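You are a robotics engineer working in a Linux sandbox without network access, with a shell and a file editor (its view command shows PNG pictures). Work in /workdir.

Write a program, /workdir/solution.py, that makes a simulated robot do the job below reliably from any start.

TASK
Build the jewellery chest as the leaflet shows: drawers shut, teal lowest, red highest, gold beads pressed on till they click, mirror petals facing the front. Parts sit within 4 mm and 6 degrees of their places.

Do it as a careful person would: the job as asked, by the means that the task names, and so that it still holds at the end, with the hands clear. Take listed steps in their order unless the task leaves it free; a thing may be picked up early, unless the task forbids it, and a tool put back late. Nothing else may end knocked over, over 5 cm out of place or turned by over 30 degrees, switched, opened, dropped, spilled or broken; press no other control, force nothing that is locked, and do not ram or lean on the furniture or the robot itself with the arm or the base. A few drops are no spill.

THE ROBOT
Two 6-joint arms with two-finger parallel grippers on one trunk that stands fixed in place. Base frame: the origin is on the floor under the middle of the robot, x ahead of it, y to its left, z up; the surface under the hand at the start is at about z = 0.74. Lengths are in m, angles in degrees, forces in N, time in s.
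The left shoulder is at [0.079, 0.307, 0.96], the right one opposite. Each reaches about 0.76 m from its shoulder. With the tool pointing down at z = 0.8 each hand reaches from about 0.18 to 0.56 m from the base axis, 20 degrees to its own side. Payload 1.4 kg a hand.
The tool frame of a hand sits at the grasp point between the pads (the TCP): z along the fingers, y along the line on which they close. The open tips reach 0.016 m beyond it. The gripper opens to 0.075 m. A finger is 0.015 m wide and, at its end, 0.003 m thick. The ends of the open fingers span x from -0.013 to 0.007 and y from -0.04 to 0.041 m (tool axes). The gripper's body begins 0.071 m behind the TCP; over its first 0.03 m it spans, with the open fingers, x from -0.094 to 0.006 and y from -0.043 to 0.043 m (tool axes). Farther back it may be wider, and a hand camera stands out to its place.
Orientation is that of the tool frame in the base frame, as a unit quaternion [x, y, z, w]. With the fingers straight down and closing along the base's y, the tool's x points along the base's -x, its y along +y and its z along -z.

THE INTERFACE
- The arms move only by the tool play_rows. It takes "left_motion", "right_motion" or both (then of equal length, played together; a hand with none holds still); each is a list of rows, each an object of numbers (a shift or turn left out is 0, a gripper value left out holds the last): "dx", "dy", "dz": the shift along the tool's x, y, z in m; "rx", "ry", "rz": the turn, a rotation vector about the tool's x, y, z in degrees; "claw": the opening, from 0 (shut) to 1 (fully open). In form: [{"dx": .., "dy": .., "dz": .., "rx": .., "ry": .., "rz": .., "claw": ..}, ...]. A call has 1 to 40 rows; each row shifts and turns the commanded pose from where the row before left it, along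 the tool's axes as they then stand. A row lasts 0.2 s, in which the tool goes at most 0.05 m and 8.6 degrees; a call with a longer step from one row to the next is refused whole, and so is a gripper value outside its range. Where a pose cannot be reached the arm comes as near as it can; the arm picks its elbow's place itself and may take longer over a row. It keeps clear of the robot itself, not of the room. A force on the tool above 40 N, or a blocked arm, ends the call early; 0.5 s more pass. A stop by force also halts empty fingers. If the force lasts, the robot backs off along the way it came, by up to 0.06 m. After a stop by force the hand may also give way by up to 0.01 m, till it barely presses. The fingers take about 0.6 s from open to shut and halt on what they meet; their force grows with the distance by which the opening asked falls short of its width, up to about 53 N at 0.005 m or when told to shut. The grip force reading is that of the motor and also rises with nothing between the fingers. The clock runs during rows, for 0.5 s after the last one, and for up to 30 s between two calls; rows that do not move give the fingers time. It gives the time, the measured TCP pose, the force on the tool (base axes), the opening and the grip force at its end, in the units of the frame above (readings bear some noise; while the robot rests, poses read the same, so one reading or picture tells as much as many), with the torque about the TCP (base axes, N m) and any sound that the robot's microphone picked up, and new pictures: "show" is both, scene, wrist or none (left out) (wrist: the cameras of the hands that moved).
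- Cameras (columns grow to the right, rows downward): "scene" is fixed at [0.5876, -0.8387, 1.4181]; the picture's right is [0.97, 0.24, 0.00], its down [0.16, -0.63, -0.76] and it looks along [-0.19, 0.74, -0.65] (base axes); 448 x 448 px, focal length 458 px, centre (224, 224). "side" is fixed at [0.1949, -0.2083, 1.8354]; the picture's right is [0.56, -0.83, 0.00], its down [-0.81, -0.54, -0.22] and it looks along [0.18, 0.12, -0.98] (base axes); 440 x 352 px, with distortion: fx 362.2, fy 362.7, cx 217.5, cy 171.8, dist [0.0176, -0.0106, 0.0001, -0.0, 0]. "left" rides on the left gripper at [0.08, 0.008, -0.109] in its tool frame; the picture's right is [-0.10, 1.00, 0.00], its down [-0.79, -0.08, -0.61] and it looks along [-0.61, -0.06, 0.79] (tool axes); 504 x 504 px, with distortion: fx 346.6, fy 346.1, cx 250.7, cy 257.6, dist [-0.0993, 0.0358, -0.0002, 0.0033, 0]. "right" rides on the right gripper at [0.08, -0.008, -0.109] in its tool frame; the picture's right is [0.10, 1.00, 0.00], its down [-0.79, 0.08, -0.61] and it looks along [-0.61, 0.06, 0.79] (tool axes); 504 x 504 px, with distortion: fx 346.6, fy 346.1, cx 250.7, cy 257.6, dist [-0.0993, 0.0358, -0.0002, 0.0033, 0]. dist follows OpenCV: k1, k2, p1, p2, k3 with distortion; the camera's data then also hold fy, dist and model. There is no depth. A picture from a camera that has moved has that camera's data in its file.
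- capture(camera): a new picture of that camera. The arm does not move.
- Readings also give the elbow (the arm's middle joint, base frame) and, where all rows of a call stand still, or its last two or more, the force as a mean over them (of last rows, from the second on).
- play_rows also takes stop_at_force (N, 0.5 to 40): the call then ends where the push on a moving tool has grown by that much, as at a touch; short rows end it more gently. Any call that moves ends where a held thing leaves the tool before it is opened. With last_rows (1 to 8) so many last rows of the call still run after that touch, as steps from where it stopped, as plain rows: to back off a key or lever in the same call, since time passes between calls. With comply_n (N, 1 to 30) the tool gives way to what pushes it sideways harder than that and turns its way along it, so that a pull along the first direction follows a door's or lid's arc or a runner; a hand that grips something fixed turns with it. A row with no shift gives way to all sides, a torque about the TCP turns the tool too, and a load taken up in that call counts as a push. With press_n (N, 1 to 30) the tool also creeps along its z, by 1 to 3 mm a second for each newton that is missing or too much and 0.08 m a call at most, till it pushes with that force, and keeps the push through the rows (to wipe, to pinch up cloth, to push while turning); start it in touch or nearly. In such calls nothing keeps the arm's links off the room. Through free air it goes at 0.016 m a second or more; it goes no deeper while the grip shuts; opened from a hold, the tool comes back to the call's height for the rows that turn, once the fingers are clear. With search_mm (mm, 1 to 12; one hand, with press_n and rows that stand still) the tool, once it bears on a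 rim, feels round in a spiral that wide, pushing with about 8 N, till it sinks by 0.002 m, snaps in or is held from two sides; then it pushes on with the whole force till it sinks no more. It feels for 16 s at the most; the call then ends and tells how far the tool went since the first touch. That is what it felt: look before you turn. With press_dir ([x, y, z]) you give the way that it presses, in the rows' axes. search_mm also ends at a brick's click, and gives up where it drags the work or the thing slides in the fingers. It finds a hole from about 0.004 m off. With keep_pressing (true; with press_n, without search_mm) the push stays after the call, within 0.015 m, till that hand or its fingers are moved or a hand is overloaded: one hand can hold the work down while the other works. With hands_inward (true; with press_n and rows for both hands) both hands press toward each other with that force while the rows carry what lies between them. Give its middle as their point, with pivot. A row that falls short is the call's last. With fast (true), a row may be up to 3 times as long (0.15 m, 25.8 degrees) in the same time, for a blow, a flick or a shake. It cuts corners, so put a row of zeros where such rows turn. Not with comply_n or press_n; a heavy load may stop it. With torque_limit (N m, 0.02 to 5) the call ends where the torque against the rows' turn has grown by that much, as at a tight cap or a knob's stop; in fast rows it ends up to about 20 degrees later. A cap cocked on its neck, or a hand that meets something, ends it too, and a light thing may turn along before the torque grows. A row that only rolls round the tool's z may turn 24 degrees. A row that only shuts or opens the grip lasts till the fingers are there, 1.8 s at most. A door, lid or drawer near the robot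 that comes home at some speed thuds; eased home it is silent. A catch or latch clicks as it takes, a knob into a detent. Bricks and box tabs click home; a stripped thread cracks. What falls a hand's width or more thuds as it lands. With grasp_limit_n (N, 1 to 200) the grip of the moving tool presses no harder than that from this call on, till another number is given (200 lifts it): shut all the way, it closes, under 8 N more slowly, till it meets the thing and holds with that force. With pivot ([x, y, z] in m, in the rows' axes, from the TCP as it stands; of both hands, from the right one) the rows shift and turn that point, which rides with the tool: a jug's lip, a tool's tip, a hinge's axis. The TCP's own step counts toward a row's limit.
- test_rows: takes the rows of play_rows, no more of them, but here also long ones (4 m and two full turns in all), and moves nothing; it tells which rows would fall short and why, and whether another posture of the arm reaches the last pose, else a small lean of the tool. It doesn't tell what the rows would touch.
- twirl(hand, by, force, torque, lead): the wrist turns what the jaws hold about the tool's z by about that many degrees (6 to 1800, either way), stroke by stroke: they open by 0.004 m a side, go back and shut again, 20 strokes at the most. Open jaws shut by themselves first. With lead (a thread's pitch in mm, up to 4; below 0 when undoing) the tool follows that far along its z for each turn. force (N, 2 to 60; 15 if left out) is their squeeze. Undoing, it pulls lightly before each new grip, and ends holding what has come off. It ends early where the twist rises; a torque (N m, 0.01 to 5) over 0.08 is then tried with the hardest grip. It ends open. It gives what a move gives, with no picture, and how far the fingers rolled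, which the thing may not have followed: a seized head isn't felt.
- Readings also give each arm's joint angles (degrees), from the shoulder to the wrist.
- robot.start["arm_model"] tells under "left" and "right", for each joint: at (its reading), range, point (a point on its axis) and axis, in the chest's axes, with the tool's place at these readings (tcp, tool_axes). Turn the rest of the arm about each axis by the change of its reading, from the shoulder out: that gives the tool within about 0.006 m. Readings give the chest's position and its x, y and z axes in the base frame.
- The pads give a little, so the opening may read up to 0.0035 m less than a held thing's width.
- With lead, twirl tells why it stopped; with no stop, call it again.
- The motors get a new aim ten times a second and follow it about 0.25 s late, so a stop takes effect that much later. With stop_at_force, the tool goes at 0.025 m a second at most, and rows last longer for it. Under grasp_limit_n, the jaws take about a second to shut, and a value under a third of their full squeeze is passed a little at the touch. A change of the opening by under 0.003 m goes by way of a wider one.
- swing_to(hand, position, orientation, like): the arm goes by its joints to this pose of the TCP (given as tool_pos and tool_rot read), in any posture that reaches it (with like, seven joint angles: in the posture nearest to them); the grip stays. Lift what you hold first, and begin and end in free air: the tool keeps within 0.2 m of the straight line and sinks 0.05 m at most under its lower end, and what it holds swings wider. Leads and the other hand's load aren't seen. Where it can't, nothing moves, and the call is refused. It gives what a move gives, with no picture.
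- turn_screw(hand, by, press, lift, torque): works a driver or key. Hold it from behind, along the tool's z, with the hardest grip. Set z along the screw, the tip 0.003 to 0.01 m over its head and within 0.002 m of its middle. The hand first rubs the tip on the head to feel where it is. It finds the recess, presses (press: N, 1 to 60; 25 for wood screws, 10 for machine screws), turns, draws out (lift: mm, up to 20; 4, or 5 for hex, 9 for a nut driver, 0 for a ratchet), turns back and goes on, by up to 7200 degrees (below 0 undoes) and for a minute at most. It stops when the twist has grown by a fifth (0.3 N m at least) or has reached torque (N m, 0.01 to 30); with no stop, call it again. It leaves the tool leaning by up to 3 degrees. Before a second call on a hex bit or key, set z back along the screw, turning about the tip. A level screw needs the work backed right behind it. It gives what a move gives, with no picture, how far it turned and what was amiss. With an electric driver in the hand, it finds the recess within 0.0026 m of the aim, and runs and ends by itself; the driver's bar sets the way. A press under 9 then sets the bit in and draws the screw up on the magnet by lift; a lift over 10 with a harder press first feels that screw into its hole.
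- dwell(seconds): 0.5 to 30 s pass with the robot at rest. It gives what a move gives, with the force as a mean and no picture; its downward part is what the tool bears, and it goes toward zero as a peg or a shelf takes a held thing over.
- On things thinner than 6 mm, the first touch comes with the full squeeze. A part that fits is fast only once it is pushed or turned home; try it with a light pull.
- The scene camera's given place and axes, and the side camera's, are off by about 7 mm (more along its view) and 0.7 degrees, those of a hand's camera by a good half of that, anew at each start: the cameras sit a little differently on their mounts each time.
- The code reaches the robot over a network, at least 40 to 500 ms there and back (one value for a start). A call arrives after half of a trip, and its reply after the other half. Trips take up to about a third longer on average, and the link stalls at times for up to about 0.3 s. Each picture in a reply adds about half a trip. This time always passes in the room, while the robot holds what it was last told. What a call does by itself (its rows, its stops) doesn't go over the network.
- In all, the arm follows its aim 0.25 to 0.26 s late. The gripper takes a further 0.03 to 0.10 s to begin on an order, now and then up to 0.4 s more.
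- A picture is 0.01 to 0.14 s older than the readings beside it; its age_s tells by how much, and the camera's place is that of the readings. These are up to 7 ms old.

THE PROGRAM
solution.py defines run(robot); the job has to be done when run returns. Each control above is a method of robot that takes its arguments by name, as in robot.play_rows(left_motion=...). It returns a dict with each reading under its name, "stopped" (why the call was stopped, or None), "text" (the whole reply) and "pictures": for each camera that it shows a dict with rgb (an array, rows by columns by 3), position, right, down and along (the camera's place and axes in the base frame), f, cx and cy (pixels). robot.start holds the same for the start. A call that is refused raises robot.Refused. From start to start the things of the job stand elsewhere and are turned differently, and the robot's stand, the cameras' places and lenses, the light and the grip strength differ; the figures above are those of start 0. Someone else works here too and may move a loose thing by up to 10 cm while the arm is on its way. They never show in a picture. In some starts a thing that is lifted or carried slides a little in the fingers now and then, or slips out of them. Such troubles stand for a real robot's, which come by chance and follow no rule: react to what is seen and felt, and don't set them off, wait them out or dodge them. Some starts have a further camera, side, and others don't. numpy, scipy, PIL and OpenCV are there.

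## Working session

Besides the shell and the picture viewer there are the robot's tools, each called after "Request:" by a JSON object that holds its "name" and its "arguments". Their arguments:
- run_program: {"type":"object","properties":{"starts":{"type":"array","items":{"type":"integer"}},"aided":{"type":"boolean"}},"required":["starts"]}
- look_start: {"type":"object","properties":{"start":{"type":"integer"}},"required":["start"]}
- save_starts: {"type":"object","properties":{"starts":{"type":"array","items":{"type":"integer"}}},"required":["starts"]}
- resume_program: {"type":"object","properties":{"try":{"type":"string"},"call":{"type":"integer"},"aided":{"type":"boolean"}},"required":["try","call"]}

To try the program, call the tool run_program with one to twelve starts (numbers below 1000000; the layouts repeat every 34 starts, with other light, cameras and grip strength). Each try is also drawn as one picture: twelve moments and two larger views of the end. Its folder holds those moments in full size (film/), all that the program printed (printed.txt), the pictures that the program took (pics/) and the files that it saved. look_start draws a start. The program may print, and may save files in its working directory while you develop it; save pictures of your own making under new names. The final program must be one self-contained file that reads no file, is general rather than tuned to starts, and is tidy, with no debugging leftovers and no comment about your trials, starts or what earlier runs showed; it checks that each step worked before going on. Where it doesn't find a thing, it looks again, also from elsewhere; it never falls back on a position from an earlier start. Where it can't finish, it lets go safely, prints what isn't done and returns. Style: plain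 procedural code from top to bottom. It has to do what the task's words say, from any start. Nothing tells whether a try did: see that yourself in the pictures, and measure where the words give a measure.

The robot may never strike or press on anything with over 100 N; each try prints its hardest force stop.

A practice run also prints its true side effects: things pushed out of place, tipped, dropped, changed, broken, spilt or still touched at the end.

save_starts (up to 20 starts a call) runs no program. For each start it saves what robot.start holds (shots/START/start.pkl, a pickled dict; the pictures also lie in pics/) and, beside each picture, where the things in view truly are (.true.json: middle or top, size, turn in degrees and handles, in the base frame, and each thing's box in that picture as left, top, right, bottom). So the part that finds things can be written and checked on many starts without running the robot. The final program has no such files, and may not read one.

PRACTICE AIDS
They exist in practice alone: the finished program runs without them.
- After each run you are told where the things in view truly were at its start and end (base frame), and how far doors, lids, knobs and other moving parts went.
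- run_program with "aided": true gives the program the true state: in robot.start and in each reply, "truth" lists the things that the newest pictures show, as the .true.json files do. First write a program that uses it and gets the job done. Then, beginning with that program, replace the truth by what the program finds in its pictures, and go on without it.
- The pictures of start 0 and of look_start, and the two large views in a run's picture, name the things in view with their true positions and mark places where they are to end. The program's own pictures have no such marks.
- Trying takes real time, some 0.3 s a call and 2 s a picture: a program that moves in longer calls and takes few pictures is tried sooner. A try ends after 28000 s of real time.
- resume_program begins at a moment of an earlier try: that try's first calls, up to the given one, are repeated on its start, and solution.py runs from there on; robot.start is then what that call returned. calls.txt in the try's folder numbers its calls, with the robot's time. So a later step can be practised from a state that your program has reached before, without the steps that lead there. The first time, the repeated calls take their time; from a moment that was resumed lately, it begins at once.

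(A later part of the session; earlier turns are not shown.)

```bash
cd /workdir && cat src/k_plan.py src/m_run.py
```

```text
# ---------------------------------------------------------------- choosing grasps

BACK_OFF = pose(-Z * 45)
HOVER = 22
# The hand as a few balls, (x, z, radius) in the tool frame, for a first guess at whether two hands fit.
HAND_BALLS = np.array([(0, 9, 8), (-6, -5, 14), (-15, -25, 23), (-28, -48, 34), (-66, -68, 40), (-20, -72, 40),
                       (-44, -125, 42), (-44, -185, 48), (45, -118, 16), (90, -115, 24)], float)


def pinches_of(kind):
    """Places to pinch a part: point, closing axis, width, the spot (x, z) of the pads that meets the point, cost."""
    if kind in ("side", "back"):
        spots = [(0, 95, 0), (-24, 95, 0.5), (24, 95, 0.5), (-24, 52, 0.5), (24, 52, 0.5), (-24, 14, 1), (24, 14, 1), (0, 12, 1)]
        return ([((x, 0, z), Y, 5, (0.5, 0), cost) for x, z, cost in spots] + [((0, 0, 112), X, 29, (x, 8), 25) for x in (4.5, 5.5, 6.5)]
                + [((0, 0, -7), X, 29, (1.5, depth), 60) for depth in (11, 15.2)])
    if kind == "top":
        rim = [(-35, -30), (-35, 0), (-35, 30), (-20, -43), (-20, 43)]
        return ([((18, y, 17), X, 18, (0.5, depth), abs(y) / 40) for y in (-30, 0, 30) for depth in (11, 13)]
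                + [((x, y, 5.5), Z, 11, (0.5, 2), 1 + abs(y) / 40) for x, y in rim])
    if kind == "bead":
        return [((0, 0, 0), Y, 18, (x, 11.7), abs(x - 0.5) / 3) for x in (-2.2, 0.5, 3.3)]
    if kind in ("tall", "short"):
        height = SHAPES[kind]["high"][2]
        spots = [(0, 0, 1.5), (0, 0.45, 0), (0, 0.7, 0.5), (0, 0.82, 1.5), (-0.15, 0.5, 1), (0.15, 0.5, 1)]
        return ([((x * height, 0, z * height), Y, 5.5, (0.5, 7), cost) for x, z, cost in spots]
                + [((0, 0, z * height), X, width * height, (0.5, depth), cost)
                   for z, width, depth, cost in ((0.29, 0.617, 8, 5), (0.52, 0.585, 8, 6), (0.29, 0.617, 15.2, 60))])
    peg = [((-10, 0, 16.5), turn(roll * X) @ Y, 6, (x, 11.5), abs(roll) / 30) for roll in (-60, -30, 0, 30, 60) for x in (-4.5, 5.5)]
    return peg + [((x, side * 38.5, z), Y, 3, (0.5, 10), 4) for side in (-1, 1) for x, z in ((18, 24), (21, 26.5))]


def grasps_for(world, kind):
    """Tool poses on a part, with their widths and costs: its pinches at every angle that it leaves free."""
    if kind + " grasps" not in world:
        grasps, from_above = [], kind in ("bead", "teal", "purple", "red")
        for point, axis, width, (x, z), cost in pinches_of(kind):
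            for y in (axis, -axis):
                for along in turn(np.arange(0, 360, 7.5 if from_above else 15)[:, None] * axis) @ (Y if axis[0] else X):
                    G = pose(point, np.c_[cross(y, along), y, along]) @ pose((-x, 0, -z))
                    hands = hand_bodies(G, width + 5) + hand_bodies(G, width + 26)[1:3] + hand_bodies(G @ pose(-Z * 12), width + 26)[1:3]
                    if (along[2] < -0.35 or not from_above) and distance_to(SHAPES[kind], skin_of(hands)).min() > 0.8:
                        grasps.append((G, width, cost))
        world[kind + " grasps"] = [np.array(column, float) for column in zip(*grasps)]
    return world[kind + " grasps"]


def spins_of(kind):
    """The turns that leave a part as it is."""
    return pose(R=turn(np.arange(0, 360, {"bead": 15, "back": 180}.get(kind, 360))[:, None] * Z))


def posture_cost(arm, q):
    margin = joint_margin(arm, q).min(0)
    return np.where(margin > 1.5, np.maximum(14 - margin, 0) / 4, np.inf)


def crowding(spare):
    """The cost of having so little room."""
    return np.where(spare > 1.5, np.maximum(7 - spare, 0) ** 2 / 2, np.inf)


def opening_at(arm, q, width, bodies):
    """How wide the fingers are best opened around a part of this width in these postures, and the room left then."""
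    spare = [room(arm, q, width + extra, bodies).min() for extra in (22, 14, 8)]
    best = np.argmax(np.minimum(spare, (6, 4.5, 3)) + (0.2, 0.1, 0))
    return width + (22, 14, 8)[best], spare[best]


def meeting(world, name, giver, held, taken, widths):
    """Joint angles for the giver at which the part can change from the one grasp to the other."""
    one, two, chance, count = world["arms"][giver], world["arms"][OTHER[giver]], world["chance"], 1500
    yaw = chance.uniform(-30, 110, count) * (1 if giver == "right" else -1)
    R = (turn(yaw[:, None] * Z) @ turn(chance.uniform(0, 110, (count, 1)) * -Y) @ tool_pose((0, 0, 0))[:3, :3]
         @ turn(chance.uniform(-115, 115, (count, 1)) * Z))
    giving = pose(between_arms(world) + chance.uniform((230, -90, -70), (390, 90, 60), (count, 3)), R)
    taking = giving @ inverse(held) @ taken
    q, p = (joints_to(arm, np.stack([T, T @ BACK_OFF])) for arm, T in ((one, giving), (two, taking)))
    cost = posture_cost(one, q) + posture_cost(two, p) + length(q[0] - one["q"]) / 100 + np.abs(p[0, :, 5]) / 100
    cost += np.maximum(np.abs(p[1, :, 0]) - 60, 0) / 10 + np.maximum(-190 - giving[:, 0, 3], 0) / 30
    cost[joint_margin(two, p).min(0) < 8] = np.inf
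    bodies, load = obstacles(world, [name]), [(world["parts"][name]["shape"], inverse(held))]
    for i in [i for i in np.argsort(cost)[:25] if cost[i] < 6]:
        if min(room(two, p[:, i], widths[1] + 26, arm_bodies(one, q[0, i], widths[0])).min(),
               room(one, q[:, i], widths[0] + 22, arm_bodies(two, p[0, i], widths[1])).min()) < 7:
            return None
        if min(leeway(two, p[:, i], one, q[0, i]).min(), room(one, q[:, i], widths[0] + 22, bodies, load).min() - 15,
               room(two, p[:, i], widths[1] + 26, bodies).min() - 15) > 10:
            return q[0, i]
    return None


def cheapest_chain(starts, swaps, ends):
    """The (hand, grasp) steps, with up to three changes of hand, that cost least in all."""
    best = np.inf, None
    for hand in HANDS:
        value, came = starts[hand], []
        for _ in range(4):
            total = value + ends[hand]
            if total.min() < best[0]:
                chain = [(hand, total.argmin())]
                for origin in came[::-1]:
                    chain.insert(0, (OTHER[chain[0][0]], origin[chain[0][1]]))
                best = total.min(), chain
            through = value[:, None] + swaps[hand]
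            value, came, hand = through.min(0), came + [through.argmin(0)], OTHER[hand]
    return best[1]


def plan(world, name, job):
    """How the part gets from where it is to the goal: a list of steps, each with a hand and its grasp.

    The first step has the part's pose to pick it at, later ones a meeting, the last one the goal as turned."""
    part, arms, way = world["parts"][name], world["arms"], job["way"]
    goal = shifted(job["goal"], -job["short"] * way)
    (grasps, widths, costs), spins, bodies = grasps_for(world, part["kind"]), spins_of(part["kind"]), obstacles(world, [name])
    if part["holder"]:
        grasps = np.concatenate([grasps, inverse(part["pose"])[None]])
        widths, costs = np.r_[widths, arms[part["holder"]]["gap"]], np.r_[costs, 0]
    poses = {"pick": pose_of(world, name) @ spins, "put": goal @ spins}
    lever = length(cross(grasps[:, :3, 3] - part["shape"]["faces"][:, 0].mean(0), way @ goal[:3, :3]))
    joints, cost, guessed, costs = {}, {}, {}, {hand: costs / 2 for hand in HANDS}
    for step in part["tried"]:
        costs[step["hand"]] += 2 * np.exp(-length(difference(grasps, step["grasp"]) / np.repeat((12, 25), 3)) ** 2)
    miss = (job["goal"] - poses["pick"][0])[:3, 3]
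    out = (miss @ way - job["entry"] - 12) * way if length(cross(miss, way)) < 12 and miss @ way < job["entry"] + 5 else 32 * Z
    outside = (job["short"] - job["entry"]) * way
    for end, clear in (("pick", [out]), ("put", [outside - 14 * way, outside + job["aside"] - (HOVER + 3) * way])):
        T = poses[end][:, None] @ grasps
        outline = np.array([np.vstack([apply(P, shape["corners"]) for shape, P in hand_bodies(np.eye(4), width + 8)]) for width in widths])
        guessed[end] = crowding(clearance(apply(T, outline), bodies, 8).min(-1))
        for hand in HANDS:
            joints[end, hand] = joints_to(arms[hand], np.stack([T @ BACK_OFF, T] + [shifted(T, shift) for shift in clear]))
            cost[end, hand] = guessed[end] + posture_cost(arms[hand], joints[end, hand]) + costs[hand]
            cost[end, hand] += (1 + T[..., 2, 2]) / 2 + (lever / 20 if end == "put" else 0)
            if end == "pick" and part["holder"]:
                cost[end, hand] = np.where((np.arange(len(grasps)) == len(grasps) - 1) & (hand == part["holder"]), 0, np.inf)[None]
    balls = apply(grasps, HAND_BALLS[:, :2] @ [X, Z]).astype(np.float32)
    apart = np.min([length(balls[:, None, k] - balls[None, :, m]) - HAND_BALLS[k, 2] - HAND_BALLS[m, 2]
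                    for k in range(len(HAND_BALLS)) for m in range(len(HAND_BALLS))], 0)
    swaps = {hand: np.where(apart > 6, 4 + np.maximum(30 - apart, 0) / 10 + costs[OTHER[hand]], np.inf) for hand in HANDS}
    checked = {}
    for _ in range(600):
        chain = cheapest_chain({hand: cost["pick", hand].min(0) for hand in HANDS}, swaps, {hand: cost["put", hand].min(0) for hand in HANDS})
        if chain is None:
            break
        steps = [{"hand": hand, "grasp": grasps[i], "width": widths[i], "out": out} for hand, i in chain]
        for end, k in (("put", -1), ("pick", 0))[:1 if part["holder"] else 2]:
            hand, i = chain[k]
            spin = cost[end, hand][:, i].argmin()
            if (end, hand, spin, i) not in checked:
                q = joints[end, hand][:, spin, i]
                opening, spare = opening_at(arms[hand], q[:2], widths[i], bodies)
                spare = min(spare, room(arms[hand], q[1:], widths[i], bodies).min())
                cost[end, hand][spin, i] += max(crowding(spare) - guessed[end][spin, i], 0) + (widths[i] + 22 - opening) / 7
                checked[end, hand, spin, i] = True
                break
            steps[k][end] = poses[end][spin]
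        else:
            for step, (hand, i), (_, j) in zip(steps[1:], chain, chain[1:]):
                if (hand, i, j) not in checked:
                    checked[hand, i, j] = meeting(world, name, hand, grasps[i], grasps[j], widths[[i, j]])
                step["meeting"] = checked[hand, i, j]
                if step["meeting"] is None:
                    swaps[hand][i, j] = np.inf
                    break
            else:
                return steps
    return None


# ---------------------------------------------------------------- the leaflet's steps

TRIES = 5


def new_job(goal, way, entry, mouth, on, **more):
    """The part enters the mouth along the way, and is home at the goal after `entry` mm.

    It is aimed at the parts that it goes `on`, which may stand off by their `play`, and checked `against` some.
    It waits `aside` of its way, is guided from the `throat` on, pushed with a lead of `most` mm, and let go `short`
    of home.  `push` is the spot on it, and the gap between the fingers, for pressing it home, which `tips` the chest
    unless that is held down."""
    return {"goal": goal, "way": way, "entry": entry, "mouth": np.array(mouth, float), "on": on, "against": on,
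            "play": (1, 1, 0.3, 0.2, 0.2, 1), "aside": np.zeros(3), "lift": 0, "throat": 4.5, "most": 10, "short": 0,
            "push": None, "snaps": False, "tips": False, **more}


def leaflet():
    walls = ["plinth", "first side panel", "second side panel", "back panel"]
    jobs = {"first side panel": new_job(part_pose((1.5, 44, 22)), -Z, 15, (1.5, 44, 22), walls[:1]),
            "second side panel": new_job(part_pose((1.5, -44, 22), 180), -Z, 15, (1.5, -44, 22), walls[:2]),
            "back panel": new_job(part_pose((37, 0, 22), -90), -Z, 15, (37, 0, 22), walls[:3], aside=16 * X),
            "top": new_job(part_pose((2.5, 0, 130.5)), -Z, 7, (2.5, 0, 137.5), walls, push=((-8, 0, 11), 0))}
    for k, (colour, short) in enumerate((("teal", 35), ("purple", 35), ("red", 15))):
        jobs[colour + " drawer"] = new_job(part_pose((-36.5, 0, 22 + 36 * k)), X, 66.5, (-36.5, 0, 38 + 36 * k), walls + ["top"],
                                           aside=(8 * X + 10 * Z) * (k < 2), short=short, push=((-5, 0, 16.5), 18), throat=10.5, lift=0.7)
    for k, (name, colour) in enumerate((("first", "teal"), ("second", "purple"), ("third", "red"))):
        jobs[name + " bead"] = new_job(pose((-49, 0, 38.5 + 36 * k), turn(-90 * Y)), X, 9.5, (-51, 0, 38.5 + 36 * k), [colour + " drawer"],
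                                       against=walls + ["top"], play=(1.5, 1.2, 0.6, 0.5, 0.5, 1), most=22, push=((0, 0, 7.5), 0),
                                       snaps=True, tips=k > 0)
    for name, y in (("first short petal", -36.5), ("second short petal", 36.5), ("tall petal", 0)):
        jobs[name] = new_job(part_pose((20.5, y, 152.5), -90), -Z, 10.5, (20.5, y, 152.5), ["top"])
    return jobs


def seat(world, name, job, goal):
    """Checks that a part that was let go is home, and presses it on where it isn't."""
    for allowed in (1.5 if job["push"] else 3.2, 2, 3.2):
        short = inspect(world, name, job, goal)
        if short is not None and short < allowed and (world["snapped"] or not job["snaps"] or allowed > 3):
            world["parts"][name]["pose"] = goal
            return True
        if short is None or not (job["push"] and press(world, name, job)):
            break
    world["parts"][name]["sure"] = False
    return False


def mount(world, name, job):
    """Brings one part to its place, beginning anew from where it is after each mishap."""
    part, world["snapped"] = world["parts"][name], False
    for _ in range(TRIES):
        if not (still_held(world, name) or part["sure"] or find(world, name)):
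            return False
        steps = plan(world, name, job)
        if steps is None and part["holder"]:
            set_down(world, name)
        elif steps and (part["holder"] or pick(world, name, steps[0])) and all(hand_over(world, name, step) for step in steps[1:]):
            goal = pose(job["goal"][:3, 3], steps[-1]["put"][:3, :3])
            if put(world, name, job, goal) and seat(world, name, job, goal):
                return True
        part["tried"] += steps or []
    return False


def run(robot):
    world, jobs = new_world(robot), leaflet()
    if survey(world):
        for name in [*STREWN, *jobs]:
            if not world["parts"][name]["sure"]:
                find(world, name)
        for name in list(jobs):
            if not mount(world, name, jobs[name]):
                break
            del jobs[name]
    for hand in HANDS:
        for name in held_by(world, hand):
            set_down(world, name)
        park(world, hand)
    print("Not done: " + ", ".join(jobs) if jobs else "The chest is built.")
```

```bash
cd /workdir && cat src/l_act.py
```

```text
# ---------------------------------------------------------------- taking hold

def doubt_at(T, doubt, point):
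    """Restates a doubt about nudges of T, in its own axes, for nudges about the point in the outer axes."""
    R = T[:3, :3]
    A = np.hstack([np.vstack([R, 0 * R]), twists(T[None, :3, 3], R.T, point)])
    return A @ doubt @ A.T


def see_held(world, views, name, slip, astray):
    """Corrects a held part's place in its hand by the views.  Tells whether it showed in them.

    It may have slid and turned on the pads by `slip`, and the hand itself may be `astray` (mm and degrees)."""
    part = world["parts"][name]
    tool, T = tool_at(world["arms"][part["holder"]]), pose_of(world, name)
    doubt = doubt_at(tool, np.diag(np.hypot((slip, 0.3, slip, 0.7, slip, 0.7), np.repeat((astray, astray / 3), 3)) ** 2), T[:3, 3])
    if part["kind"] == "bead":
        # Its turn does not show, and its place along its bore hardly.
        shrink = np.zeros((6, 6))
        shrink[:3, :3] = 0.6 * np.eye(3) - 0.45 * np.outer(T[:3, 2], T[:3, 2])
        doubt = shrink @ doubt @ shrink
    seen, support = fit_bodies([(view, screens_in(world, view, [name])) for view in views], [(part["shape"], T)], doubt)
    if support > 0.5:
        part["pose"] = inverse(tool) @ seen
    return support > 0.5


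def still_held(world, name):
    """Whether the fingers still close on the part.  If not, it has to be looked for below them."""
    part = world["parts"][name]
    if part["holder"] and abs(world["arms"][part["holder"]]["gap"] - part["gap"]) > max(1.5, 0.25 * part["gap"]):
        part.update(pose=pose(pose_of(world, name)[:3, 3] * (1, 1, 0)), holder=None, known=False, sure=False, fallen=True)
    return part["holder"] is not None


def relax(world, hand):
    """Takes the load off the arm."""
    arm = world["arms"][hand]
    play(world, hand, paced(arm, np.array([arm["aim"], arm["q"] + arm["bias"]]), 20))


def let_go(world, hand, opening):
    """Opens the fingers and draws them back."""
    relax(world, hand)
    for name in held_by(world, hand):
        world["parts"][name].update(pose=pose_of(world, name), holder=None)
    set_claw(world, hand, opening)
    glide(world, hand, tool_at(world["arms"][hand]) @ BACK_OFF)


def grip(world, name, step, opening):
    """Closes in on the part and shuts the fingers, which centre it.  Tells whether it is between them."""
    hand, part, arm = step["hand"], world["parts"][name], world["arms"][step["hand"]]
    T, broad = pose_of(world, name) @ step["grasp"], part["kind"] in ("side", "back", "top")
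    if arrive(world, hand, T, T[:3, 2], 14, 2 if broad and step["width"] < 25 else 1.2):
        # Where there is little to pinch, the fingers are first laid on the board, or on the shoulders beside a tab.
        if apply(T, 16 * Z)[2] < 2.5:
            glide(world, hand, shifted(T, -4 * Z))
        elif broad and step["width"] > 25 and step["grasp"][2, 3] > 50:
            glide(world, hand, shifted(T, -4 * pose_of(world, name)[:3, 2]))
        miss = difference(inverse(tool_at(arm)) @ T, np.eye(4)) * (1, 0, 1, 0, 1, 0)
        set_claw(world, hand, 0)
        if max(step["width"] - 4, 1) < arm["gap"] < step["width"] + 3:
            part.update(pose=nudged(np.eye(4), miss) @ inverse(step["grasp"]), holder=hand, gap=arm["gap"])
            return True
    let_go(world, hand, opening)
    return False


def close_up(world, hand, T, opening):
    """Brings the open hand to a pose from which it can close in on T, and takes a picture there."""
    arm, ready = world["arms"][hand], T @ BACK_OFF
    if travel(world, hand, joints_to(arm, ready), opening) and arrive(world, hand, ready @ pose(6 * Z), T[:3, 2], 6, 3):
        return look(world, hand)
    return None


def pick(world, name, step):
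    hand, part, arm = step["hand"], world["parts"][name], world["arms"][step["hand"]]
    part["pose"], T = step["pick"], step["pick"] @ step["grasp"]
    q = joints_to(arm, np.stack([T @ BACK_OFF, T]))
    opening = opening_at(arm, q, step["width"], obstacles(world, [name]))[0]
    view = make_way(world, hand, q) and close_up(world, hand, T, opening)
    seen = refit(world, view, name, spread_doubt(part, 1.5, 0.7, 2 if part["kind"] == "top" else 0.7, 1.5)) if view else None
    if seen is None:
        part["sure"] = False
        return False
    part["pose"] = seen
    return grip(world, name, step, opening) and glide(world, hand, shifted(tool_at(arm), step["out"])) and still_held(world, name)


def set_down(world, name):
    """Lays a held part on a free patch of the board, as low as the hand allows, and lets go."""
    part, chance, count = world["parts"][name], world["chance"], 4000
    hand, arm, shape = part["holder"], world["arms"][part["holder"]], part["shape"]
    yaw, pitch, roll = chance.uniform((-100, -20, -115), (100, 90, 115), (count, 3)).T[..., None]
    T = pose(chance.uniform((-170, -370, 0), (70, 370, 0), (count, 3)), turn(yaw * Z) @ turn(pitch * -Y) @ tool_pose((0, 0, 0))[:3, :3] @ turn(roll * Z))
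    heights = apply(T @ part["pose"], shape["corners"])[..., 2]
    T = shifted(T, (2 - heights.min(1))[:, None] * Z)
    q, others = joints_to(arm, np.stack([T, T @ BACK_OFF, shifted(T, 35 * Z)])), part_bodies(world, [name])
    cost = posture_cost(arm, q) + np.ptp(heights, axis=1) / 5
    for i in [i for i in np.argsort(cost)[:300] if cost[i] < np.inf]:
        if (room(arm, q[:, i], arm["gap"], others, [(shape, part["pose"])]).min() > 25
                and room(arm, q[:, i], arm["gap"] + 14, obstacles(world, [name])).min() > 3
                and make_way(world, hand, q[::-1, i]) and travel(world, hand, q[2, i])):
            glide(world, hand, T[i])
            break
    let_go(world, hand, arm["gap"] + 14)
    part.update(sure=False, fallen=True)


def look_aslant(world, hand, T):
    """A picture of what the fingers would pinch at T, from one side."""
    arm, swings = world["arms"][hand], world["chance"].uniform((-55, -25, -25), (55, 25, 25), (300, 3))
    q = joints_to(arm, T @ pose(R=turn(swings)) @ pose(-Z * world["chance"].uniform(55, 100, (300, 1))))
    cost = posture_cost(arm, q[None]) + np.abs(np.abs(swings[:, 0]) - 40) / 4 + length(swings[:, 1:]) / 20
    for i in np.argsort(cost)[:40]:
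        if cost[i] < 9 and free_room(world, hand, q[[i]], 75)[0] > 22:
            return look(world, hand) if travel(world, hand, q[i], 75) else None
    return None


def hand_over(world, name, step):
    """The taker looks at the part from the side, then from where it closes in."""
    taker, giver = step["hand"], world["arms"][OTHER[step["hand"]]]
    if not (make_way(world, giver["name"], step["meeting"][None]) and travel(world, giver["name"], step["meeting"]) and still_held(world, name)):
        return False
    view = look_aslant(world, taker, pose_of(world, name) @ step["grasp"])
    seen = view and still_held(world, name) and see_held(world, [view], name, 5, 1.5)
    view = still_held(world, name) and close_up(world, taker, pose_of(world, name) @ step["grasp"], step["width"] + 26)
    if not (view and still_held(world, name) and (see_held(world, [view], name, 1 if seen else 4, 1.8) or seen)):
        return False
    width = giver["gap"]
    if not grip(world, name, step, step["width"] + 26):
        return False
    let_go(world, giver["name"], width + 22)
    return still_held(world, name)


# ---------------------------------------------------------------- fitting parts together

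def anchor(world, view, names, play):
    """Moves the view so that these parts show where they are taken to stand.  Tells whether they showed."""
    bodies = [(world["parts"][name]["shape"], world["parts"][name]["pose"]) for name in names]
    T = bodies[0][1]
    doubt = np.diag(play) ** 2 + doubt_at(pose(view["pose"][:3, 3]), view["doubt"], T[:3, 3])
    seen, support = fit_bodies([(view, screens_in(world, view, names))], bodies, doubt)
    if support > 0.45:
        place_view(world, view, T @ inverse(seen) @ view["pose"])
    return support > 0.45


def take_aim(world, name, job, goal):
    """Measures the held part against its place, with its own hand's camera and with the other one.

    The other hand looks from two sides if the first does not see the place, and stays to watch if it is out of the way."""
    part = world["parts"][name]
    hand, arm, other = part["holder"], world["arms"][part["holder"]], world["arms"][OTHER[part["holder"]]]
    targets = [outline_near(world, names, job["mouth"]) for names in ([name], job["on"])]
    own, wishes = look(world, hand), {"athwart": job["way"] / 2, "along": tool_at(arm)[:3, 1]}
    anchored = anchor(world, own, job["on"], job["play"])
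    views, watch = [own] if anchored else [], None
    for _ in range(3):
        if len(views) < 2:
            watch = look_at(world, OTHER[hand], targets, steep=35, distance=180, wanted=28, **wishes)
            if watch and anchor(world, watch, job["on"], job["play"]):
                views.append(watch)
                wishes = {"athwart": 1.3 * unit(job["mouth"] - watch["pose"][:3, 3])}
    seen = views and still_held(world, name) and see_held(world, views, name, 2.5 * len(views), 0.7 if anchored else 2.5)
    T = goal @ inverse(part["pose"]) if seen else tool_at(arm)
    q = joints_to(arm, np.stack([T, T @ BACK_OFF, shifted(T, -job["entry"] * job["way"])]))
    stays = watch and min(room(arm, q, arm["gap"] + 22, arm_bodies(other)).min() - 5, leeway(arm, q, other, other["q"]).min()) > 12
    world["watcher"] = OTHER[hand] if stays else None
    return (stays or park(world, OTHER[hand])) and seen


def rub(world, hand, way, ease):
    """Moves the command once round a small circle about the way, rocking the tool, and eases the push by so many mm."""
    arm = world["arms"][hand]
    radii = turn(np.arange(0, 361, 45)[:, None] * way) @ np.roll(way, 1)
    steps = np.vstack([np.c_[4 * radii, 0.8 * cross(way, radii)], np.zeros(6)]) - np.r_[ease * way, 0, 0, 0]
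    play(world, hand, arm["aim"] + joints_to(arm, nudged(tool_at(arm), steps)) - joints_to(arm, tool_at(arm)))


def peck(world, name, job, goal, scatter):
    """Sets the part lightly against its place and rubs it about there, again and again, till it enters.  Tells whether it did."""
    part, way = world["parts"][name], job["way"]
    hand, arm = part["holder"], world["arms"][part["holder"]]
    touching = shifted(goal, job["lift"] * Z - job["entry"] * way)
    tip = apply(inverse(touching), job["mouth"])
    for offset in scatter:
        T = shifted(touching, offset) @ inverse(part["pose"])
        if not (stroke(world, hand, T, way, 6, job["throat"] + 3.5) and still_held(world, name)):
            return world["snapped"]
        miss = apply(pose_of(world, name), tip) - job["mouth"] - offset
        if miss @ way < job["throat"] and not world["snapped"]:
            rub(world, hand, way, -3)
        reached = apply(pose_of(world, name), tip) - job["mouth"]
        if world["snapped"] or reached @ way > job["throat"]:
            return world["snapped"] or length(cross(reached, way)) < 4.5
        arm["bias"] = arm["bias"] + 0.5 * (joints_to(arm, shifted(T, miss @ way * way - miss)) - joints_to(arm, T))
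    return False


def shove(world, hand, way, distance, most):
    """Pushes the tool so far along the way, leading it by up to `most` and steering it back onto its line.

    It stops at a snap, and well short of the force that would slide the board."""
    arm = world["arms"][hand]
    start, steer, lead, gone, snapped = tool_at(arm), np.zeros(6), 5.0, 0.0, world["snapped"]
    for _ in range(60):
        on_line = shifted(start, gone * way)
        steer = np.clip(steer + 0.4 * (joints_to(arm, on_line) - arm["q"]), -4, 4)
        along = joints_to(arm, shifted(on_line, way)) - joints_to(arm, on_line)
        aim = joints_to(arm, on_line) + lead * along + FRICTION * np.sign(along) + arm["bias"] + steer
        played = play(world, hand, paced(arm, np.array([arm["aim"], aim]), 12))
        before, gone = gone, (tool_at(arm) - start)[:3, 3] @ way
        hard = lead >= most or (lead > 5 and world["reply"][hand + "_contact_force"] @ way < -10)
        if not played or world["snapped"] > snapped or gone > distance or (hard and gone < before + 0.7):
            break
        lead = min(lead + 3.5 * (not hard), most) if gone < before + 2 else max(lead - 1, 5)
    return gone


def steady(world, hand):
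    """Leans this hand's shut fingers on the top, so that the other hand's push does not tip the chest.  Tells whether it does."""
    arm, other = world["arms"][hand], world["arms"][OTHER[hand]]
    yaw, pitch, roll, x, y = world["chance"].uniform((-100, 0, -115, -30, -45), (100, 80, 115, -10, 45), (30000, 5)).T[..., None]
    R = turn(yaw * Z) @ turn(pitch * -Y) @ tool_pose((0, 0, 0))[:3, :3] @ turn(roll * Z)
    T = pose(apply(pose_of(world, "top"), x * X + y * Y + 13 * Z), R) @ pose(-16 * Z)
    q = joints_to(arm, np.stack([shifted(T, 30 * Z), T]))
    cost = posture_cost(arm, q) + pitch[:, 0] / 20 + length(q[0] - arm["q"]) / 100
    usable = np.nonzero(cost < np.inf)[0][:800]
    crowded = 45 - room(arm, q[1, usable], 0, arm_bodies(other), enough=45, stride=5) if len(usable) else 0
    for i in usable[np.argsort(cost[usable] + crowded / 3)][:60]:
        if min(free_room(world, hand, q[:1, i], 0)[0] - 20, room(arm, q[1:, i], 0, obstacles(world, ["top"]))[0] - 5,
               room(arm, q[1:, i], 0, arm_bodies(other))[0] - 20, leeway(arm, q[1:, i], other, other["q"])[0] - 15) > 0:
            world["watcher"] = None
            set_claw(world, hand, 0)
            if not (travel(world, hand, q[0, i]) and arrive(world, hand, shifted(T[i], 14 * Z), -Z, 8, 3)):
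                return False
            shove(world, hand, -Z, 25, 20)
            return True
    return False


def ease_off(world, hand, steadied):
    """Ends a push, and then lifts the other hand if it steadied the chest."""
    relax(world, hand)
    if steadied:
        glide(world, OTHER[hand], shifted(tool_at(world["arms"][OTHER[hand]]), 35 * Z))


def drive(world, name, job, goal):
    """Pushes a part that has entered on to where it is let go, and rubs it free where it sticks.

    Tells whether it got far enough in to stay there by itself."""
    hand, way = world["parts"][name]["holder"], job["way"]
    steadied = job["tips"] and not world["snapped"] and steady(world, OTHER[hand])
    for _ in range(3):
        if world["snapped"] or not still_held(world, name):
            break
        left = (goal - pose_of(world, name))[:3, 3] @ way - job["short"]
        left -= shove(world, hand, way, left + (6 if job["snaps"] else 0 if job["short"] else 2), job["most"])
        if world["snapped"] or (left < 2.5 and not job["snaps"]):
            break
        rub(world, hand, way, 0)
    left = (goal - pose_of(world, name))[:3, 3] @ way - job["short"]
    ease_off(world, hand, steadied)
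    return world["snapped"] or (still_held(world, name) and left < (job["entry"] - job["short"]) / 2)


def put(world, name, job, goal):
    part, way = world["parts"][name], job["way"]
    hand, arm = part["holder"], world["arms"][part["holder"]]
    near = shifted(goal, 4 * job["lift"] * Z - (job["entry"] + 6) * way)
    hover = shifted(near, job["aside"] - (HOVER - 6) * way)
    q = joints_to(arm, np.stack([hover, goal]) @ inverse(part["pose"]))
    if not (make_way(world, hand, q) and travel(world, hand, q[0])):
        return False
    for spread in (0.3, 0.8, 1.3):
        if not (still_held(world, name) and arrive(world, hand, hover @ inverse(part["pose"]), way, 6, 3)):
            return False
        scatter = cross(way, world["chance"].normal(size=(4, 3))) * np.linspace(0, 2 * spread, 4)[:, None]
        if (take_aim(world, name, job, goal) and arrive(world, hand, near @ inverse(part["pose"]), way, 8, 1.2)
                and peck(world, name, job, goal, scatter) and drive(world, name, job, goal)):
            q = joints_to(arm, np.stack([tool_at(arm), tool_at(arm) @ BACK_OFF]))
            let_go(world, hand, opening_at(arm, q, arm["gap"], obstacles(world, [name]))[0])
            return True
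        if part["holder"]:
            relax(world, hand)
            glide(world, hand, shifted(tool_at(arm), ((hover - pose_of(world, name))[:3, 3] @ way) * way))
    return False


def pressing_pose(world, name, job, short):
    """The hand that best presses a part home from so far short, and the pose at which that ends."""
    way, bodies, (spot, gap) = job["way"], obstacles(world, [name]), job["push"]
    yaw, pitch = (each.ravel() for each in np.meshgrid(np.arange(-45, 46, 15), np.arange(0, 91, 5)))
    R = turn(yaw[:, None] * Z) @ turn(pitch[:, None] * -Y) @ tool_pose((0, 0, 0))[:3, :3]
    tips = apply(pose(R=R), box((-5, 6.3), (-gap / 2 - 1, gap / 2 + 1), (16,)))
    foremost = R @ (0.5, 0, 16)
    foremost += ((tips @ way).max(1) - foremost @ way)[:, None] * way
    T, best = pose(apply(job["goal"], spot) - foremost, R), (np.inf, None, None)
    for hand, arm in world["arms"].items():
        q = joints_to(arm, np.stack([T, shifted(T, -short * way), shifted(T, -(short + 28) * way)]))
        cost = posture_cost(arm, q) + np.where(R[:, :, 2] @ way > 0.6, 6 * (1 - R[:, :, 2] @ way), np.inf) + np.abs(yaw) / 15
        for i in [i for i in np.argsort(cost)[:40] if cost[i] < np.inf]:
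            total = cost[i] + crowding(room(arm, q[:, i], gap, bodies).min())
            if total < best[0]:
                best = total, hand, T[i]
    return best[1:]


def press(world, name, job):
    """Pushes a part that has entered its place the rest of the way, with the fingertips on a spot of it."""
    part, way, (spot, gap) = world["parts"][name], job["way"], job["push"]
    rest = apply(job["goal"], spot) - apply(part["pose"], spot)
    short, droop = (job["goal"] - part["pose"])[:3, 3] @ way, rest[2] * (rest[2] > 2.5)
    hand, T = pressing_pose(world, name, job, short)
    if hand is None:
        return False
    arm, ready, world["watcher"] = world["arms"][hand], shifted(T, -(short + 17) * way), None
    q = joints_to(arm, np.stack([ready, T]))
    if not (make_way(world, hand, q) and travel(world, hand, q[0], gap)):
        return False
    arrive(world, hand, ready, way, 6, 2)
    look(world, hand)
    if arrive(world, hand, shifted(ready, 12 * way - droop * Z), way, 8, 1.5):
        steadied = job["tips"] and steady(world, OTHER[hand])
        if droop:
            # A drawer that droops jams unless its front is lifted on the way.
            shove(world, hand, unit(way + 0.4 * Z), 2.7 * droop, job["most"])
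        for _ in range(3):
            shove(world, hand, way, (T - tool_at(arm))[:3, 3] @ way + 3 + 3 * job["snaps"], job["most"])
            left = (T - tool_at(arm))[:3, 3] @ way
            if left < 4:
                break
            rub(world, hand, way, 0)
        part["pose"] = shifted(job["goal"], -np.clip(left, 1, max(short, 1)) * way)
        ease_off(world, hand, steadied)
    glide(world, hand, shifted(tool_at(arm), -min(35, short + 20) * way))
    return True


def inspect(world, name, job, goal):
    """How far short of its goal a part that was let go sits, or None if it does not show on the way there."""
    part, way = world["parts"][name], job["way"]
    part["pose"] = shifted(goal, -max((goal - part["pose"])[:3, 3] @ way, 0) * way)
    # A drawer that stands out may droop.
    droop, out = unit(np.array([0, 0, -0.72, 0, -1, 0])), (job["short"] > 0) * (goal - part["pose"])[0, 3]
    doubt = spread_doubt(part, 0.7, 0.7, 1.2, 1.2) + (out / 9) ** 2 * np.outer(droop, droop)
    doubt[:3, :3] += 3.5 ** 2 * np.outer(way, way)
    hands = sorted(HANDS, key=lambda hand: length(tool_at(world["arms"][hand])[:3, 3] - job["mouth"]))
    for hand in [None] * bool(world["watcher"]) + hands:
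        if hand is None:
            view = look(world, world["watcher"])
        else:
            targets = [outline_near(world, names, job["mouth"]) for names in ([name], job["against"])]
            view = look_at(world, hand, targets, steep=35, athwart=way, along=goal[:3, 1])
        usable = view and (anchor(world, view, job["against"], job["play"]) or view["placed"])
        seen = refit(world, view, name, doubt, by_colour=False) if usable else None
        if seen is not None:
            miss = difference(seen, goal)
            miss -= np.clip(miss @ droop, 0, out / 3.5) * droop
            if length(cross(miss[:3], way)) < 3.5 and length(miss[3:]) < 5.5:
                part["pose"] = seen
                return -miss[:3] @ way
    return None
```

```bash
cd /workdir && cat dev.py mk.py tmp/devlog.py tmp/blind.py sm lg tmp/t42.py
```

```text
import sys,glob; sys.path.insert(0,'/workdir')
from tools import *
for _f in sorted(glob.glob('/workdir/src/*.py')): exec(compile(open(_f).read(),_f,'exec'),globals())
np.set_printoptions(suppress=True,precision=2,linewidth=200)
def rect(view,origin,u,v,nu,nv,res=.25,tick=10):
    "image with rows along -v, columns along u; nu=(min,max)"
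    U,V=np.meshgrid(np.arange(nu[0],nu[1],res),np.arange(nv[1],nv[0],-res))
    P=np.array(origin,float)+U[...,None]*np.array(u)+V[...,None]*np.array(v)
    q=pixels_of(view,P).astype(np.float32)
    im=cv2.remap(view['rgb'],q[...,0],q[...,1],cv2.INTER_CUBIC)
    im=(255*(im/255.)**.75).astype(np.uint8)
    for a in range(int(np.ceil(nu[0]/tick))*tick,int(nu[1]),tick):
        c=int(round((a-nu[0])/res)); cv2.putText(im,str(a),(c-8,12),0,.35,(255,0,0))
        for b in range(int(np.ceil(nv[0]/tick))*tick,int(nv[1]),tick):
            r=int(round((nv[1]-b)/res)); cv2.drawMarker(im,(c,r),(255,0,0),cv2.MARKER_CROSS,4)
    for b in range(int(np.ceil(nv[0]/tick))*tick,int(nv[1]),tick): cv2.putText(im,str(b),(0,int(round((nv[1]-b)/res))+4),0,.35,(255,0,0))
    return im
def views(run):
    V=pickle.load(open(glob.glob(f'/workdir/runs/{run}*/views.pkl')[0],'rb'))
    for v in V: v['log']=np.log(cv2.GaussianBlur(v['rgb'].astype(np.float32),(0,0),.7)+12)
    return V
def overlay(view,bodies,screens=(),k=2,crop=None,colour=(255,0,0),gamma=.7):
    im=up((255*(view['rgb']/255.)**gamma).astype(np.uint8),k)
    for i,(sh,T) in enumerate(bodies):
        px=edge_evidence(view,sh,T,T[:3,3],list(screens)+list(bodies[:i])+list(bodies[i+1:]),np.zeros(1))[3]
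        for p in (px+.5)*k-.5: cv2.circle(im,(int(p[0]*8),int(p[1]*8)),6,colour,-1,cv2.LINE_AA,3)
    return im if crop is None else im[crop[1]*k:crop[3]*k,crop[0]*k:crop[2]*k]

def revive(v):
    "world and view of a saved look"
    st=pickle.loads(pickle.dumps(v['state'])); w=dict(st); w['parts']={n:dict(p,shape=SHAPES[p['kind']]) for n,p in st['parts'].items()}
    v=dict(v); a=w['arms'][v['camera']]; v['hand']=hand_bodies(tool_at(a),a['gap'])[:3]; add_tones(w,v,v['ground']); return w,v
def shown(v,k=1,crop=None,model=False):
    "saved view with its fits drawn"
    w,v=revive(v); im=up((255*(v['rgb']/255.)**.7).astype(np.uint8),k)
    F=[(v['pose'],[(p['kind'],pose_of(w,n)) for n,p in w['parts'].items() if p['known']])] if model else v.get('fits',[])
    for (T,bodies),col in zip(F,[(255,0,0),(0,255,0),(0,80,255),(255,255,0)]*3):
        u=dict(v,pose=T); B=[(SHAPES[n],P) for n,P in bodies]
        for i,(sh,P) in enumerate(B):
            px=edge_evidence(u,sh,P,P[:3,3],B[:i]+B[i+1:]+v['hand'],np.zeros(1))[3]
            for p in (px+.5)*k-.5: cv2.circle(im,(int(p[0]*8),int(p[1]*8)),5,col,-1,cv2.LINE_AA,3)
    return im if crop is None else im[int(crop[1]*k):int(crop[3]*k),int(crop[0]*k):int(crop[2]*k)]
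"""mk.py [--from RUN job] [--stop job] [extra files]: builds a dev solution; prints the call to resume from"""
import sys,glob,pickle,base64,zlib
a=sys.argv[1:]; tail=''
src=''.join(open(f).read() for f in sorted(glob.glob('/workdir/src/*.py')))+'\n\n'+open('/workdir/tmp/devlog.py').read()
while a:
    if a[0]=='--from':
        d=glob.glob(f'/workdir/runs/{a[1]}*')[0]; C=pickle.load(open(d+'/check.pkl','rb')); n=[k for k in C if k.startswith(a[2])][0]; t,state=C[n]
        tail+='RESUME=%r\n'%base64.b64encode(zlib.compress(pickle.dumps((n,state))))
        calls=[l.split() for l in open(d+'/calls.txt') if l.strip()]
        print(d,t,[c for c in calls if abs(float(c[1])-t)<0.06]); a=a[3:]
    elif a[0]=='--stop': tail+='STOP=[k for k in leaflet() if k.startswith(%r)][0]\n'%a[1]; a=a[2:]
    else: src+='\n\n'+open(a[0]).read(); a=a[1:]
src+='\n'+tail; compile(src,'solution.py','exec'); open('/workdir/solution.py','w').write(src)
import pickle, traceback, time, base64, zlib
np.set_printoptions(suppress=True,precision=2,linewidth=200)
VIEWS=[]; DEPTH=[0]; W=[None]
LOG=open('log.txt','w')
def P(*a): print(' '*DEPTH[0]+'%.0f'%(W[0]['reply']['t'] if W[0] else 0),*a,file=LOG,flush=True)
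def said(world):
    r=world['reply']; return [l for l in r['text'].split('\n') if l and not l.startswith(('left_','right_','t:','chest','left joints','right joints','truth'))]
def show_truth(world,*keys):
    for t in world['reply'].get('truth',[]):
        if any(k in t['name'] for k in keys): print('   truth',t['name'],t['centre'],t['size'],t['yaw'],t['tilt'],t['foot_top_z'])
def brief(x):
    if isinstance(x,np.ndarray) and x.shape==(4,4): return 'T'+brief(np.r_[x[:3,3],turn_of(x)])
    if isinstance(x,np.ndarray) and x.shape==(6,6): return 'sd'+brief(np.sqrt(np.abs(np.diag(x))))
    if isinstance(x,np.ndarray): return str(x.round(1).tolist()).replace(', ',' ').replace('-0.0','0').replace('.0','') if x.size<8 else 'arr'
    if isinstance(x,(float,np.floating)): return '%.2f'%x
    if isinstance(x,(str,int,bool,np.bool_)) or x is None: return str(x)
    if isinstance(x,tuple): return '('+','.join(map(brief,x))+')'
    return '.'
def traced(name,enter=True):
    f=globals()[name]
    def g(*a,**k):
        if enter: P('>',name,*[brief(x) for x in a if brief(x)!='.'])
        DEPTH[0]+=1; t=time.process_time()
        try: r=f(*a,**k)
        finally: DEPTH[0]-=1
        t=time.process_time()-t
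        if not enter or r is False: P('<',name,*([] if enter else [x for x in a if isinstance(x,str)]),brief(r),'cpu %.1f'%t if t>3 else '')
        return r
    globals()[name]=g
_look=look
def look(world,hand,*a,**k):
    v=_look(world,hand,*a,**k); arm=world['arms'][hand]
    VIEWS.append({**{k:v[k] for k in('rgb','pose','lens','dist','camera','placed','doubt','hand')},'ground':world.get(hand+' ground'),'state':state_of(world),'t':world['reply']['t'],'truth':world['reply'].get('truth')})
    VIEWS[-1]['hand']=[T for _,T in v['hand']]; v['no']=len(VIEWS)-1
    P(f'look#{len(VIEWS)-1}',hand[0],'' if v['placed'] else 'UNPLACED',brief(v.get('miss')))
    return v
_fit=fit_bodies
def fit_bodies(sights,bodies,doubt):
    r=_fit(sights,bodies,doubt); kind=lambda sh:([k for k,s in SHAPES.items() if s is sh]+['?'])[0]
    P('fit',*[v.get('no') for v,_ in sights],kind(bodies[0][0]),brief(difference(r[0],bodies[0][1])),'%.2f'%r[1])
    for view,_ in sights:
        if 'no' in view: VIEWS[view['no']].setdefault('fits',[]).append((view['pose'],[(kind(sh),r[0]@inverse(bodies[0][1])@T) for sh,T in bodies]))
    return r
_note=note
def note(world,reply):
    W[0]=world; r=_note(world,reply); s=[l for l in said(world) if not l.startswith(('Moved','ok','done'))]
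    if reply.get('stopped') or any(k in reply.get('text','') for k in ('click','thud','short by','sound','heard','left the')): P('!!',reply.get('stopped'),s,*([brief(a['q']) for a in world['arms'].values()] if 'short by' in reply['text'] else []))
    return r
_stroke=stroke
def stroke(world,hand,T,way,back,beyond=0.0):
    r=_stroke(world,hand,T,way,back,beyond); n,job=CUR; Tn=tool_at(world['arms'][hand])
    tip=apply(Tn@inverse(T),job['mouth'])-job['mouth'] if beyond else None
    P('stroke',hand[0],brief(difference(Tn,T)),'' if r else 'FAILED',*(['tip',brief(tip)] if beyond else [])); return r
_claw=set_claw
def set_claw(world,hand,gap):
    _claw(world,hand,gap); P('claw',hand,brief(float(gap)),'->',brief(world['arms'][hand]['gap']))
_plan=plan
def plan(world,name,*a):
    t=time.process_time(); st=_plan(world,name,*a)
    P('plan',name,'%.1fs'%(time.process_time()-t),st and [(s['hand'],*s['grasp'][:3,3].round().astype(int).tolist(),*s['grasp'][:3,2].round(1).tolist(),int(s['width'])) for s in st]); return st
_shove=shove
def shove(world,hand,way,distance,most):
    global play
    old=play; arm=world['arms'][hand]; T0=tool_at(arm)
    def play(w,h,aims,*a,**k):
        r=old(w,h,aims,*a,**k); P('  push',brief(difference(tool_at(arm),T0)),'lead',brief(difference(tool_at(arm,arm['aim']-arm['bias']),tool_at(arm))),'F',w['reply'][h+'_contact_force']); return r
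    P('shove',brief(float(distance)))
    try: return _shove(world,hand,way,distance,most)
    finally: play=old
def state_of(world):
    return pickle.loads(pickle.dumps({**{k:v for k,v in world.items() if k not in('robot','reply','parts') and 'grasps' not in k},'parts':{n:{k:v for k,v in p.items() if k!='shape'} for n,p in world['parts'].items()}}))
_peck=peck
def peck(world,name,job,*a):
    r=_peck(world,name,job,*a); P('pecked',brief(difference(pose_of(world,name),a[0]))); return r
def restore(robot,state):
    w={'chance':np.random.default_rng(0),**state,'robot':robot}; w['parts']={n:dict(p,shape=SHAPES[p['kind']]) for n,p in state['parts'].items()}; note(w,robot.start); return w
for _n in ('find','pick','hand_over','put','take_aim','peck','grip','let_go','press','seat','rub','drive','set_down','steady'): traced(_n)
for _n in ('travel',): 
    _tr=travel
    def travel(*a,**k):
        r=_tr(*a,**k)
        if not r: P('travel FAILED',a[1])
        return r
_insp=inspect
def inspect(world,name,job,goal):
    r=_insp(world,name,job,goal); P('inspect',brief(r),brief(difference(world['parts'][name]['pose'],goal))); return r
CHECK={}; CUR=[None,None]
_mount=mount
def mount(world,name,job):
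    CHECK[name]=(world['reply']['t'],state_of(world)); P('=====',name)
    CUR[:]=name,job
    if name==globals().get('STOP'): return False
    r=_mount(world,name,job)
    if not r and ('bead' in name or 'petal' in name):
        print('Not done:',name)
        if world['parts'][name]['holder']: set_down(world,name)
        return True
    return r
_run=run
def run(robot):
    try:
        if 'RESUME' in globals():
            first,state=pickle.loads(zlib.decompress(base64.b64decode(RESUME))); world=restore(robot,state)
            jobs=leaflet(); names=list(jobs)
            if state.get('resync'):
                for h in HANDS: resync(world,h)
            for name in names[names.index(first):]:
                if not mount(world,name,jobs[name]): print('Not done:',name); break
            for hand in HANDS: park(world,hand)
        else: _run(robot)
    except Exception: print(traceback.format_exc()[-450:])
    pickle.dump(VIEWS,open('views.pkl','wb')); pickle.dump(CHECK,open('check.pkl','wb'))
TRIES=4
"blind kinematic run: python blind.py start... [-v] [-f job]"
exec(open('/workdir/dev.py').read())
import time
FRICTION[:]=0
args=sys.argv[1:]; VERB='-v' in args
FROM=args[args.index('-f')+1] if '-f' in args else None
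ROWS=[0]; EXPECT=[0]; NOTES=[]; LOOKS=[0]
def play(world,hand,aims,claw=None,**o):
    a=world['arms'][hand]; a['aim']=np.array(aims[-1]); a['q']=a['aim']-a['bias']; ROWS[0]+=len(aims)+3
    if claw is not None: a['gap']=max(claw,EXPECT[0]) if claw==0 else claw
    return True
def resync(w,h): pass
def look(world,hand): LOOKS[0]+=1; return {'placed':True,'camera':hand,'hand':[],'pose':true_camera(world['arms'][hand],world['arms'][hand]['q'])[0]}
def refit(world,view,name,doubt,T=None,**k): return world['parts'][name]['pose'] if T is None else T
def see_held(*a,**k): return np.True_
def anchor(*a): return np.bool_(np.random.rand()<0.7)
def shove(world,hand,way,distance,most):
    a=world['arms'][hand]; held=held_by(world,hand)
    d=min(distance,(JOB['goal']-pose_of(world,held[0]))[:3,3]@way) if held else distance-3
    world['snapped']|=bool(held) and JOB['snaps']
    play(world,hand,[joints_to(a,shifted(tool_at(a),d*way))+a['bias']]); return d
_grip=grip
def grip(world,name,step,opening):
    EXPECT[0]=step['width']-.5
    try: return _grip(world,name,step,opening)
    finally: EXPECT[0]=0
CPU={}
def wrap(n,bad=lambda r:r is None or r is False):
    f=globals()[n]
    def g(*a,**k):
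        t=time.process_time(); r=f(*a,**k); CPU[n]=CPU.get(n,0)+time.process_time()-t
        if bad(r): NOTES.append(n+' FAILED')
        if n=='plan' and r: NOTES.append(' '.join('%s%s'%(s['hand'][0],s['grasp'][:3,3].round().astype(int).tolist()) for s in r).replace(', ',' ')+' %.0fs'%(time.process_time()-t))
        return r
    globals()[n]=g
for n in ('travel','viewpoint','look_aslant','plan','press','pick','hand_over','put','seat','arrive','steady'): wrap(n)
def blind_world(s,seed=0):
    class R: start=load(s)
    w=new_world(R); org=origin(s); rng=np.random.default_rng(s+seed); w['reply']={'text':''}
    for a in w['arms'].values(): a['board']=pose(org); a['stray']=False; a['error'][OFFSET]=rng.normal(size=6)*ERROR_SPREAD[OFFSET]
    beads=[n for n in STREWN if 'bead' in n]; tb=[]
    for t in truth(s):
        c=np.array(t['centre'])*1000-org
        if 'chest top' in t['name']: w['parts']['top']['pose']=part_pose(c*(1,1,0),t['yaw']+90)
        if 'bead' in t['name']: tb.append(c)
    for n,c in zip(beads,sorted(tb,key=lambda c:-c[1])): w['parts'][n]['pose']=part_pose((c[0],c[1],7.5))
    for p in w['parts'].values(): p['known']=p['sure']=True
    return w,org
TRIES=1; cache={}
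if __name__=='__main__':
  for s in [int(a) for a in args if a.isdigit()]:
    w,org=blind_world(s); w.update(cache); CPU.clear(); ROWS[0]=LOOKS[0]=0; out=[]; on=FROM is None
    for h in HANDS: park(w,h)
    for name,JOB in leaflet().items():
        on=on or name.startswith(FROM); NOTES.clear()
        ok=mount(w,name,JOB) if on else True
        if VERB and on or not ok or any('FAILED' in n for n in NOTES): out.append('   %-18s %s %s'%(name,'ok' if ok else 'NOT DONE',' | '.join(NOTES)))
        w['parts'][name].update(pose=JOB['goal'],holder=None)
        if not ok:
            for h in HANDS: a=w['arms'][h]; a['q']=a['aim']=np.array([20 if h=='left' else -20,-15,0,75,0,0.])
    print(s,org.round(),between_arms(w).round(),'robot %.0fs looks %d cpu'%(ROWS[0]*.2,LOOKS[0]),{k:int(CPU[k]) for k in ('travel','viewpoint','plan','steady')}); print('\n'.join(out),flush=True)
    cache={k:v for k,v in w.items() if 'grasps' in k}
#!/bin/bash
# sm RUN : per-job times and mishaps
for d in /workdir/runs/$1*; do echo "## $(basename $d)"; python3 - $d <<'PY'
import sys,re
L=open(sys.argv[1]+'/log.txt').read().split('\n'); out=[]; cur=None
for l in L:
    p=l.split()
    if len(p)<2: continue
    if p[1]=='=====':
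        cur=[' '.join(p[2:])[:9].replace(' ','_'),int(p[0]),{}]; out.append(cur)
    elif cur:
        k=None
        if p[1]=='<': k='!'+p[2]
        elif p[1]=='travel': k='!travel'
        elif p[1]=='>' and p[2] in('take_aim','rub','press','find','set_down','hand_over','steady'): k=p[2][:4]
        elif p[1]=='stroke' and 'tip' in l: k='pk'
        elif p[1]=='!!': k='snap' if 'snap' in l else 'SHORT' if 'short by' in l else 'THUD' if 'thud' in l else 'STOP'
        if k: cur[2][k]=cur[2].get(k,0)+1
    t=p[0]
for c,n in zip(out,out[1:]+[[0,int(t)]]):
    d={k:v for k,v in c[2].items() if not(k in('take','pk','snap') and v==1)}
    print(' %s:%d%s'%(c[0],n[1]-c[1],'('+' '.join(k+(str(v) if v>1 else '') for k,v in d.items())+')' if d else ''),end='')
print()
PY
done
#!/bin/bash
# lg RUN [from-pattern] : compact log (free strokes hidden)
f=$(ls /workdir/runs/$1*/log.txt | head -1)
awk -v p="${2:-.}" '$0~p{on=1} on' $f | grep -v 'stroke . \[[^t]*$' | grep -v '> grip\|> let_go' | cut -c1-${W:-130} | head -${3:-70}
exec(open('/workdir/dev.py').read())
C=pickle.load(open('/workdir/tmp/beads.pkl','rb')); J=leaflet(); ims=[]
for run,name,vs,old,tip in C:
    w,other=revive(vs[1]); _,own=revive(vs[0]); job=J[name]
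    for h in HANDS: pass
    w0=w; hand=own['camera']
    a1=anchor(w,other,job['on'],job['play'])
    T0=pose_of(w,name); own['pose']=true_camera(w['arms'][hand],w['arms'][hand]['q'])[0]; own['pose']=w['arms'][hand]['local']@own['pose']; own['hand']=hand_bodies(tool_at(w['arms'][hand]),w['arms'][hand]['gap'])[:3]
    ray=unit(T0[:3,3]-own['pose'][:3,3]); D=np.zeros((6,6)); sh=SHAPES['bead']
    D[:3,:3]=1.5**2*(np.eye(3)-.96*np.outer(ray,ray))
    T1,s1=fit_bodies([(own,screens_in(w,own,[name]))],[(sh,T0)],D)
    D[:3,:3]=.5**2*np.eye(3)+2.5**2*np.outer(ray,ray)
    T2,s2=fit_bodies([(other,screens_in(w,other,[name]))],[(sh,T1)],D)
    print(run[1:],name[:3],old,tip,'| own',difference(T1,T0)[:3].round(1),'%.2f'%s1,'other',difference(T2,T1)[:3].round(1),'%.2f'%s2,'tot',difference(T2,T0)[:3].round(1))
    for v,T in((own,T1),(other,T2)):
        c=pixels_of(v,T[None,:3,3])[0]; x,y=np.clip(c,32,472).astype(int)
        ims.append(overlay(v,[(sh,T)],screens_in(w,v,[name]),3,(x-32,y-32,x+32,y+32),(0,255,0)))
save(grid(ims,8),'a.png')
```

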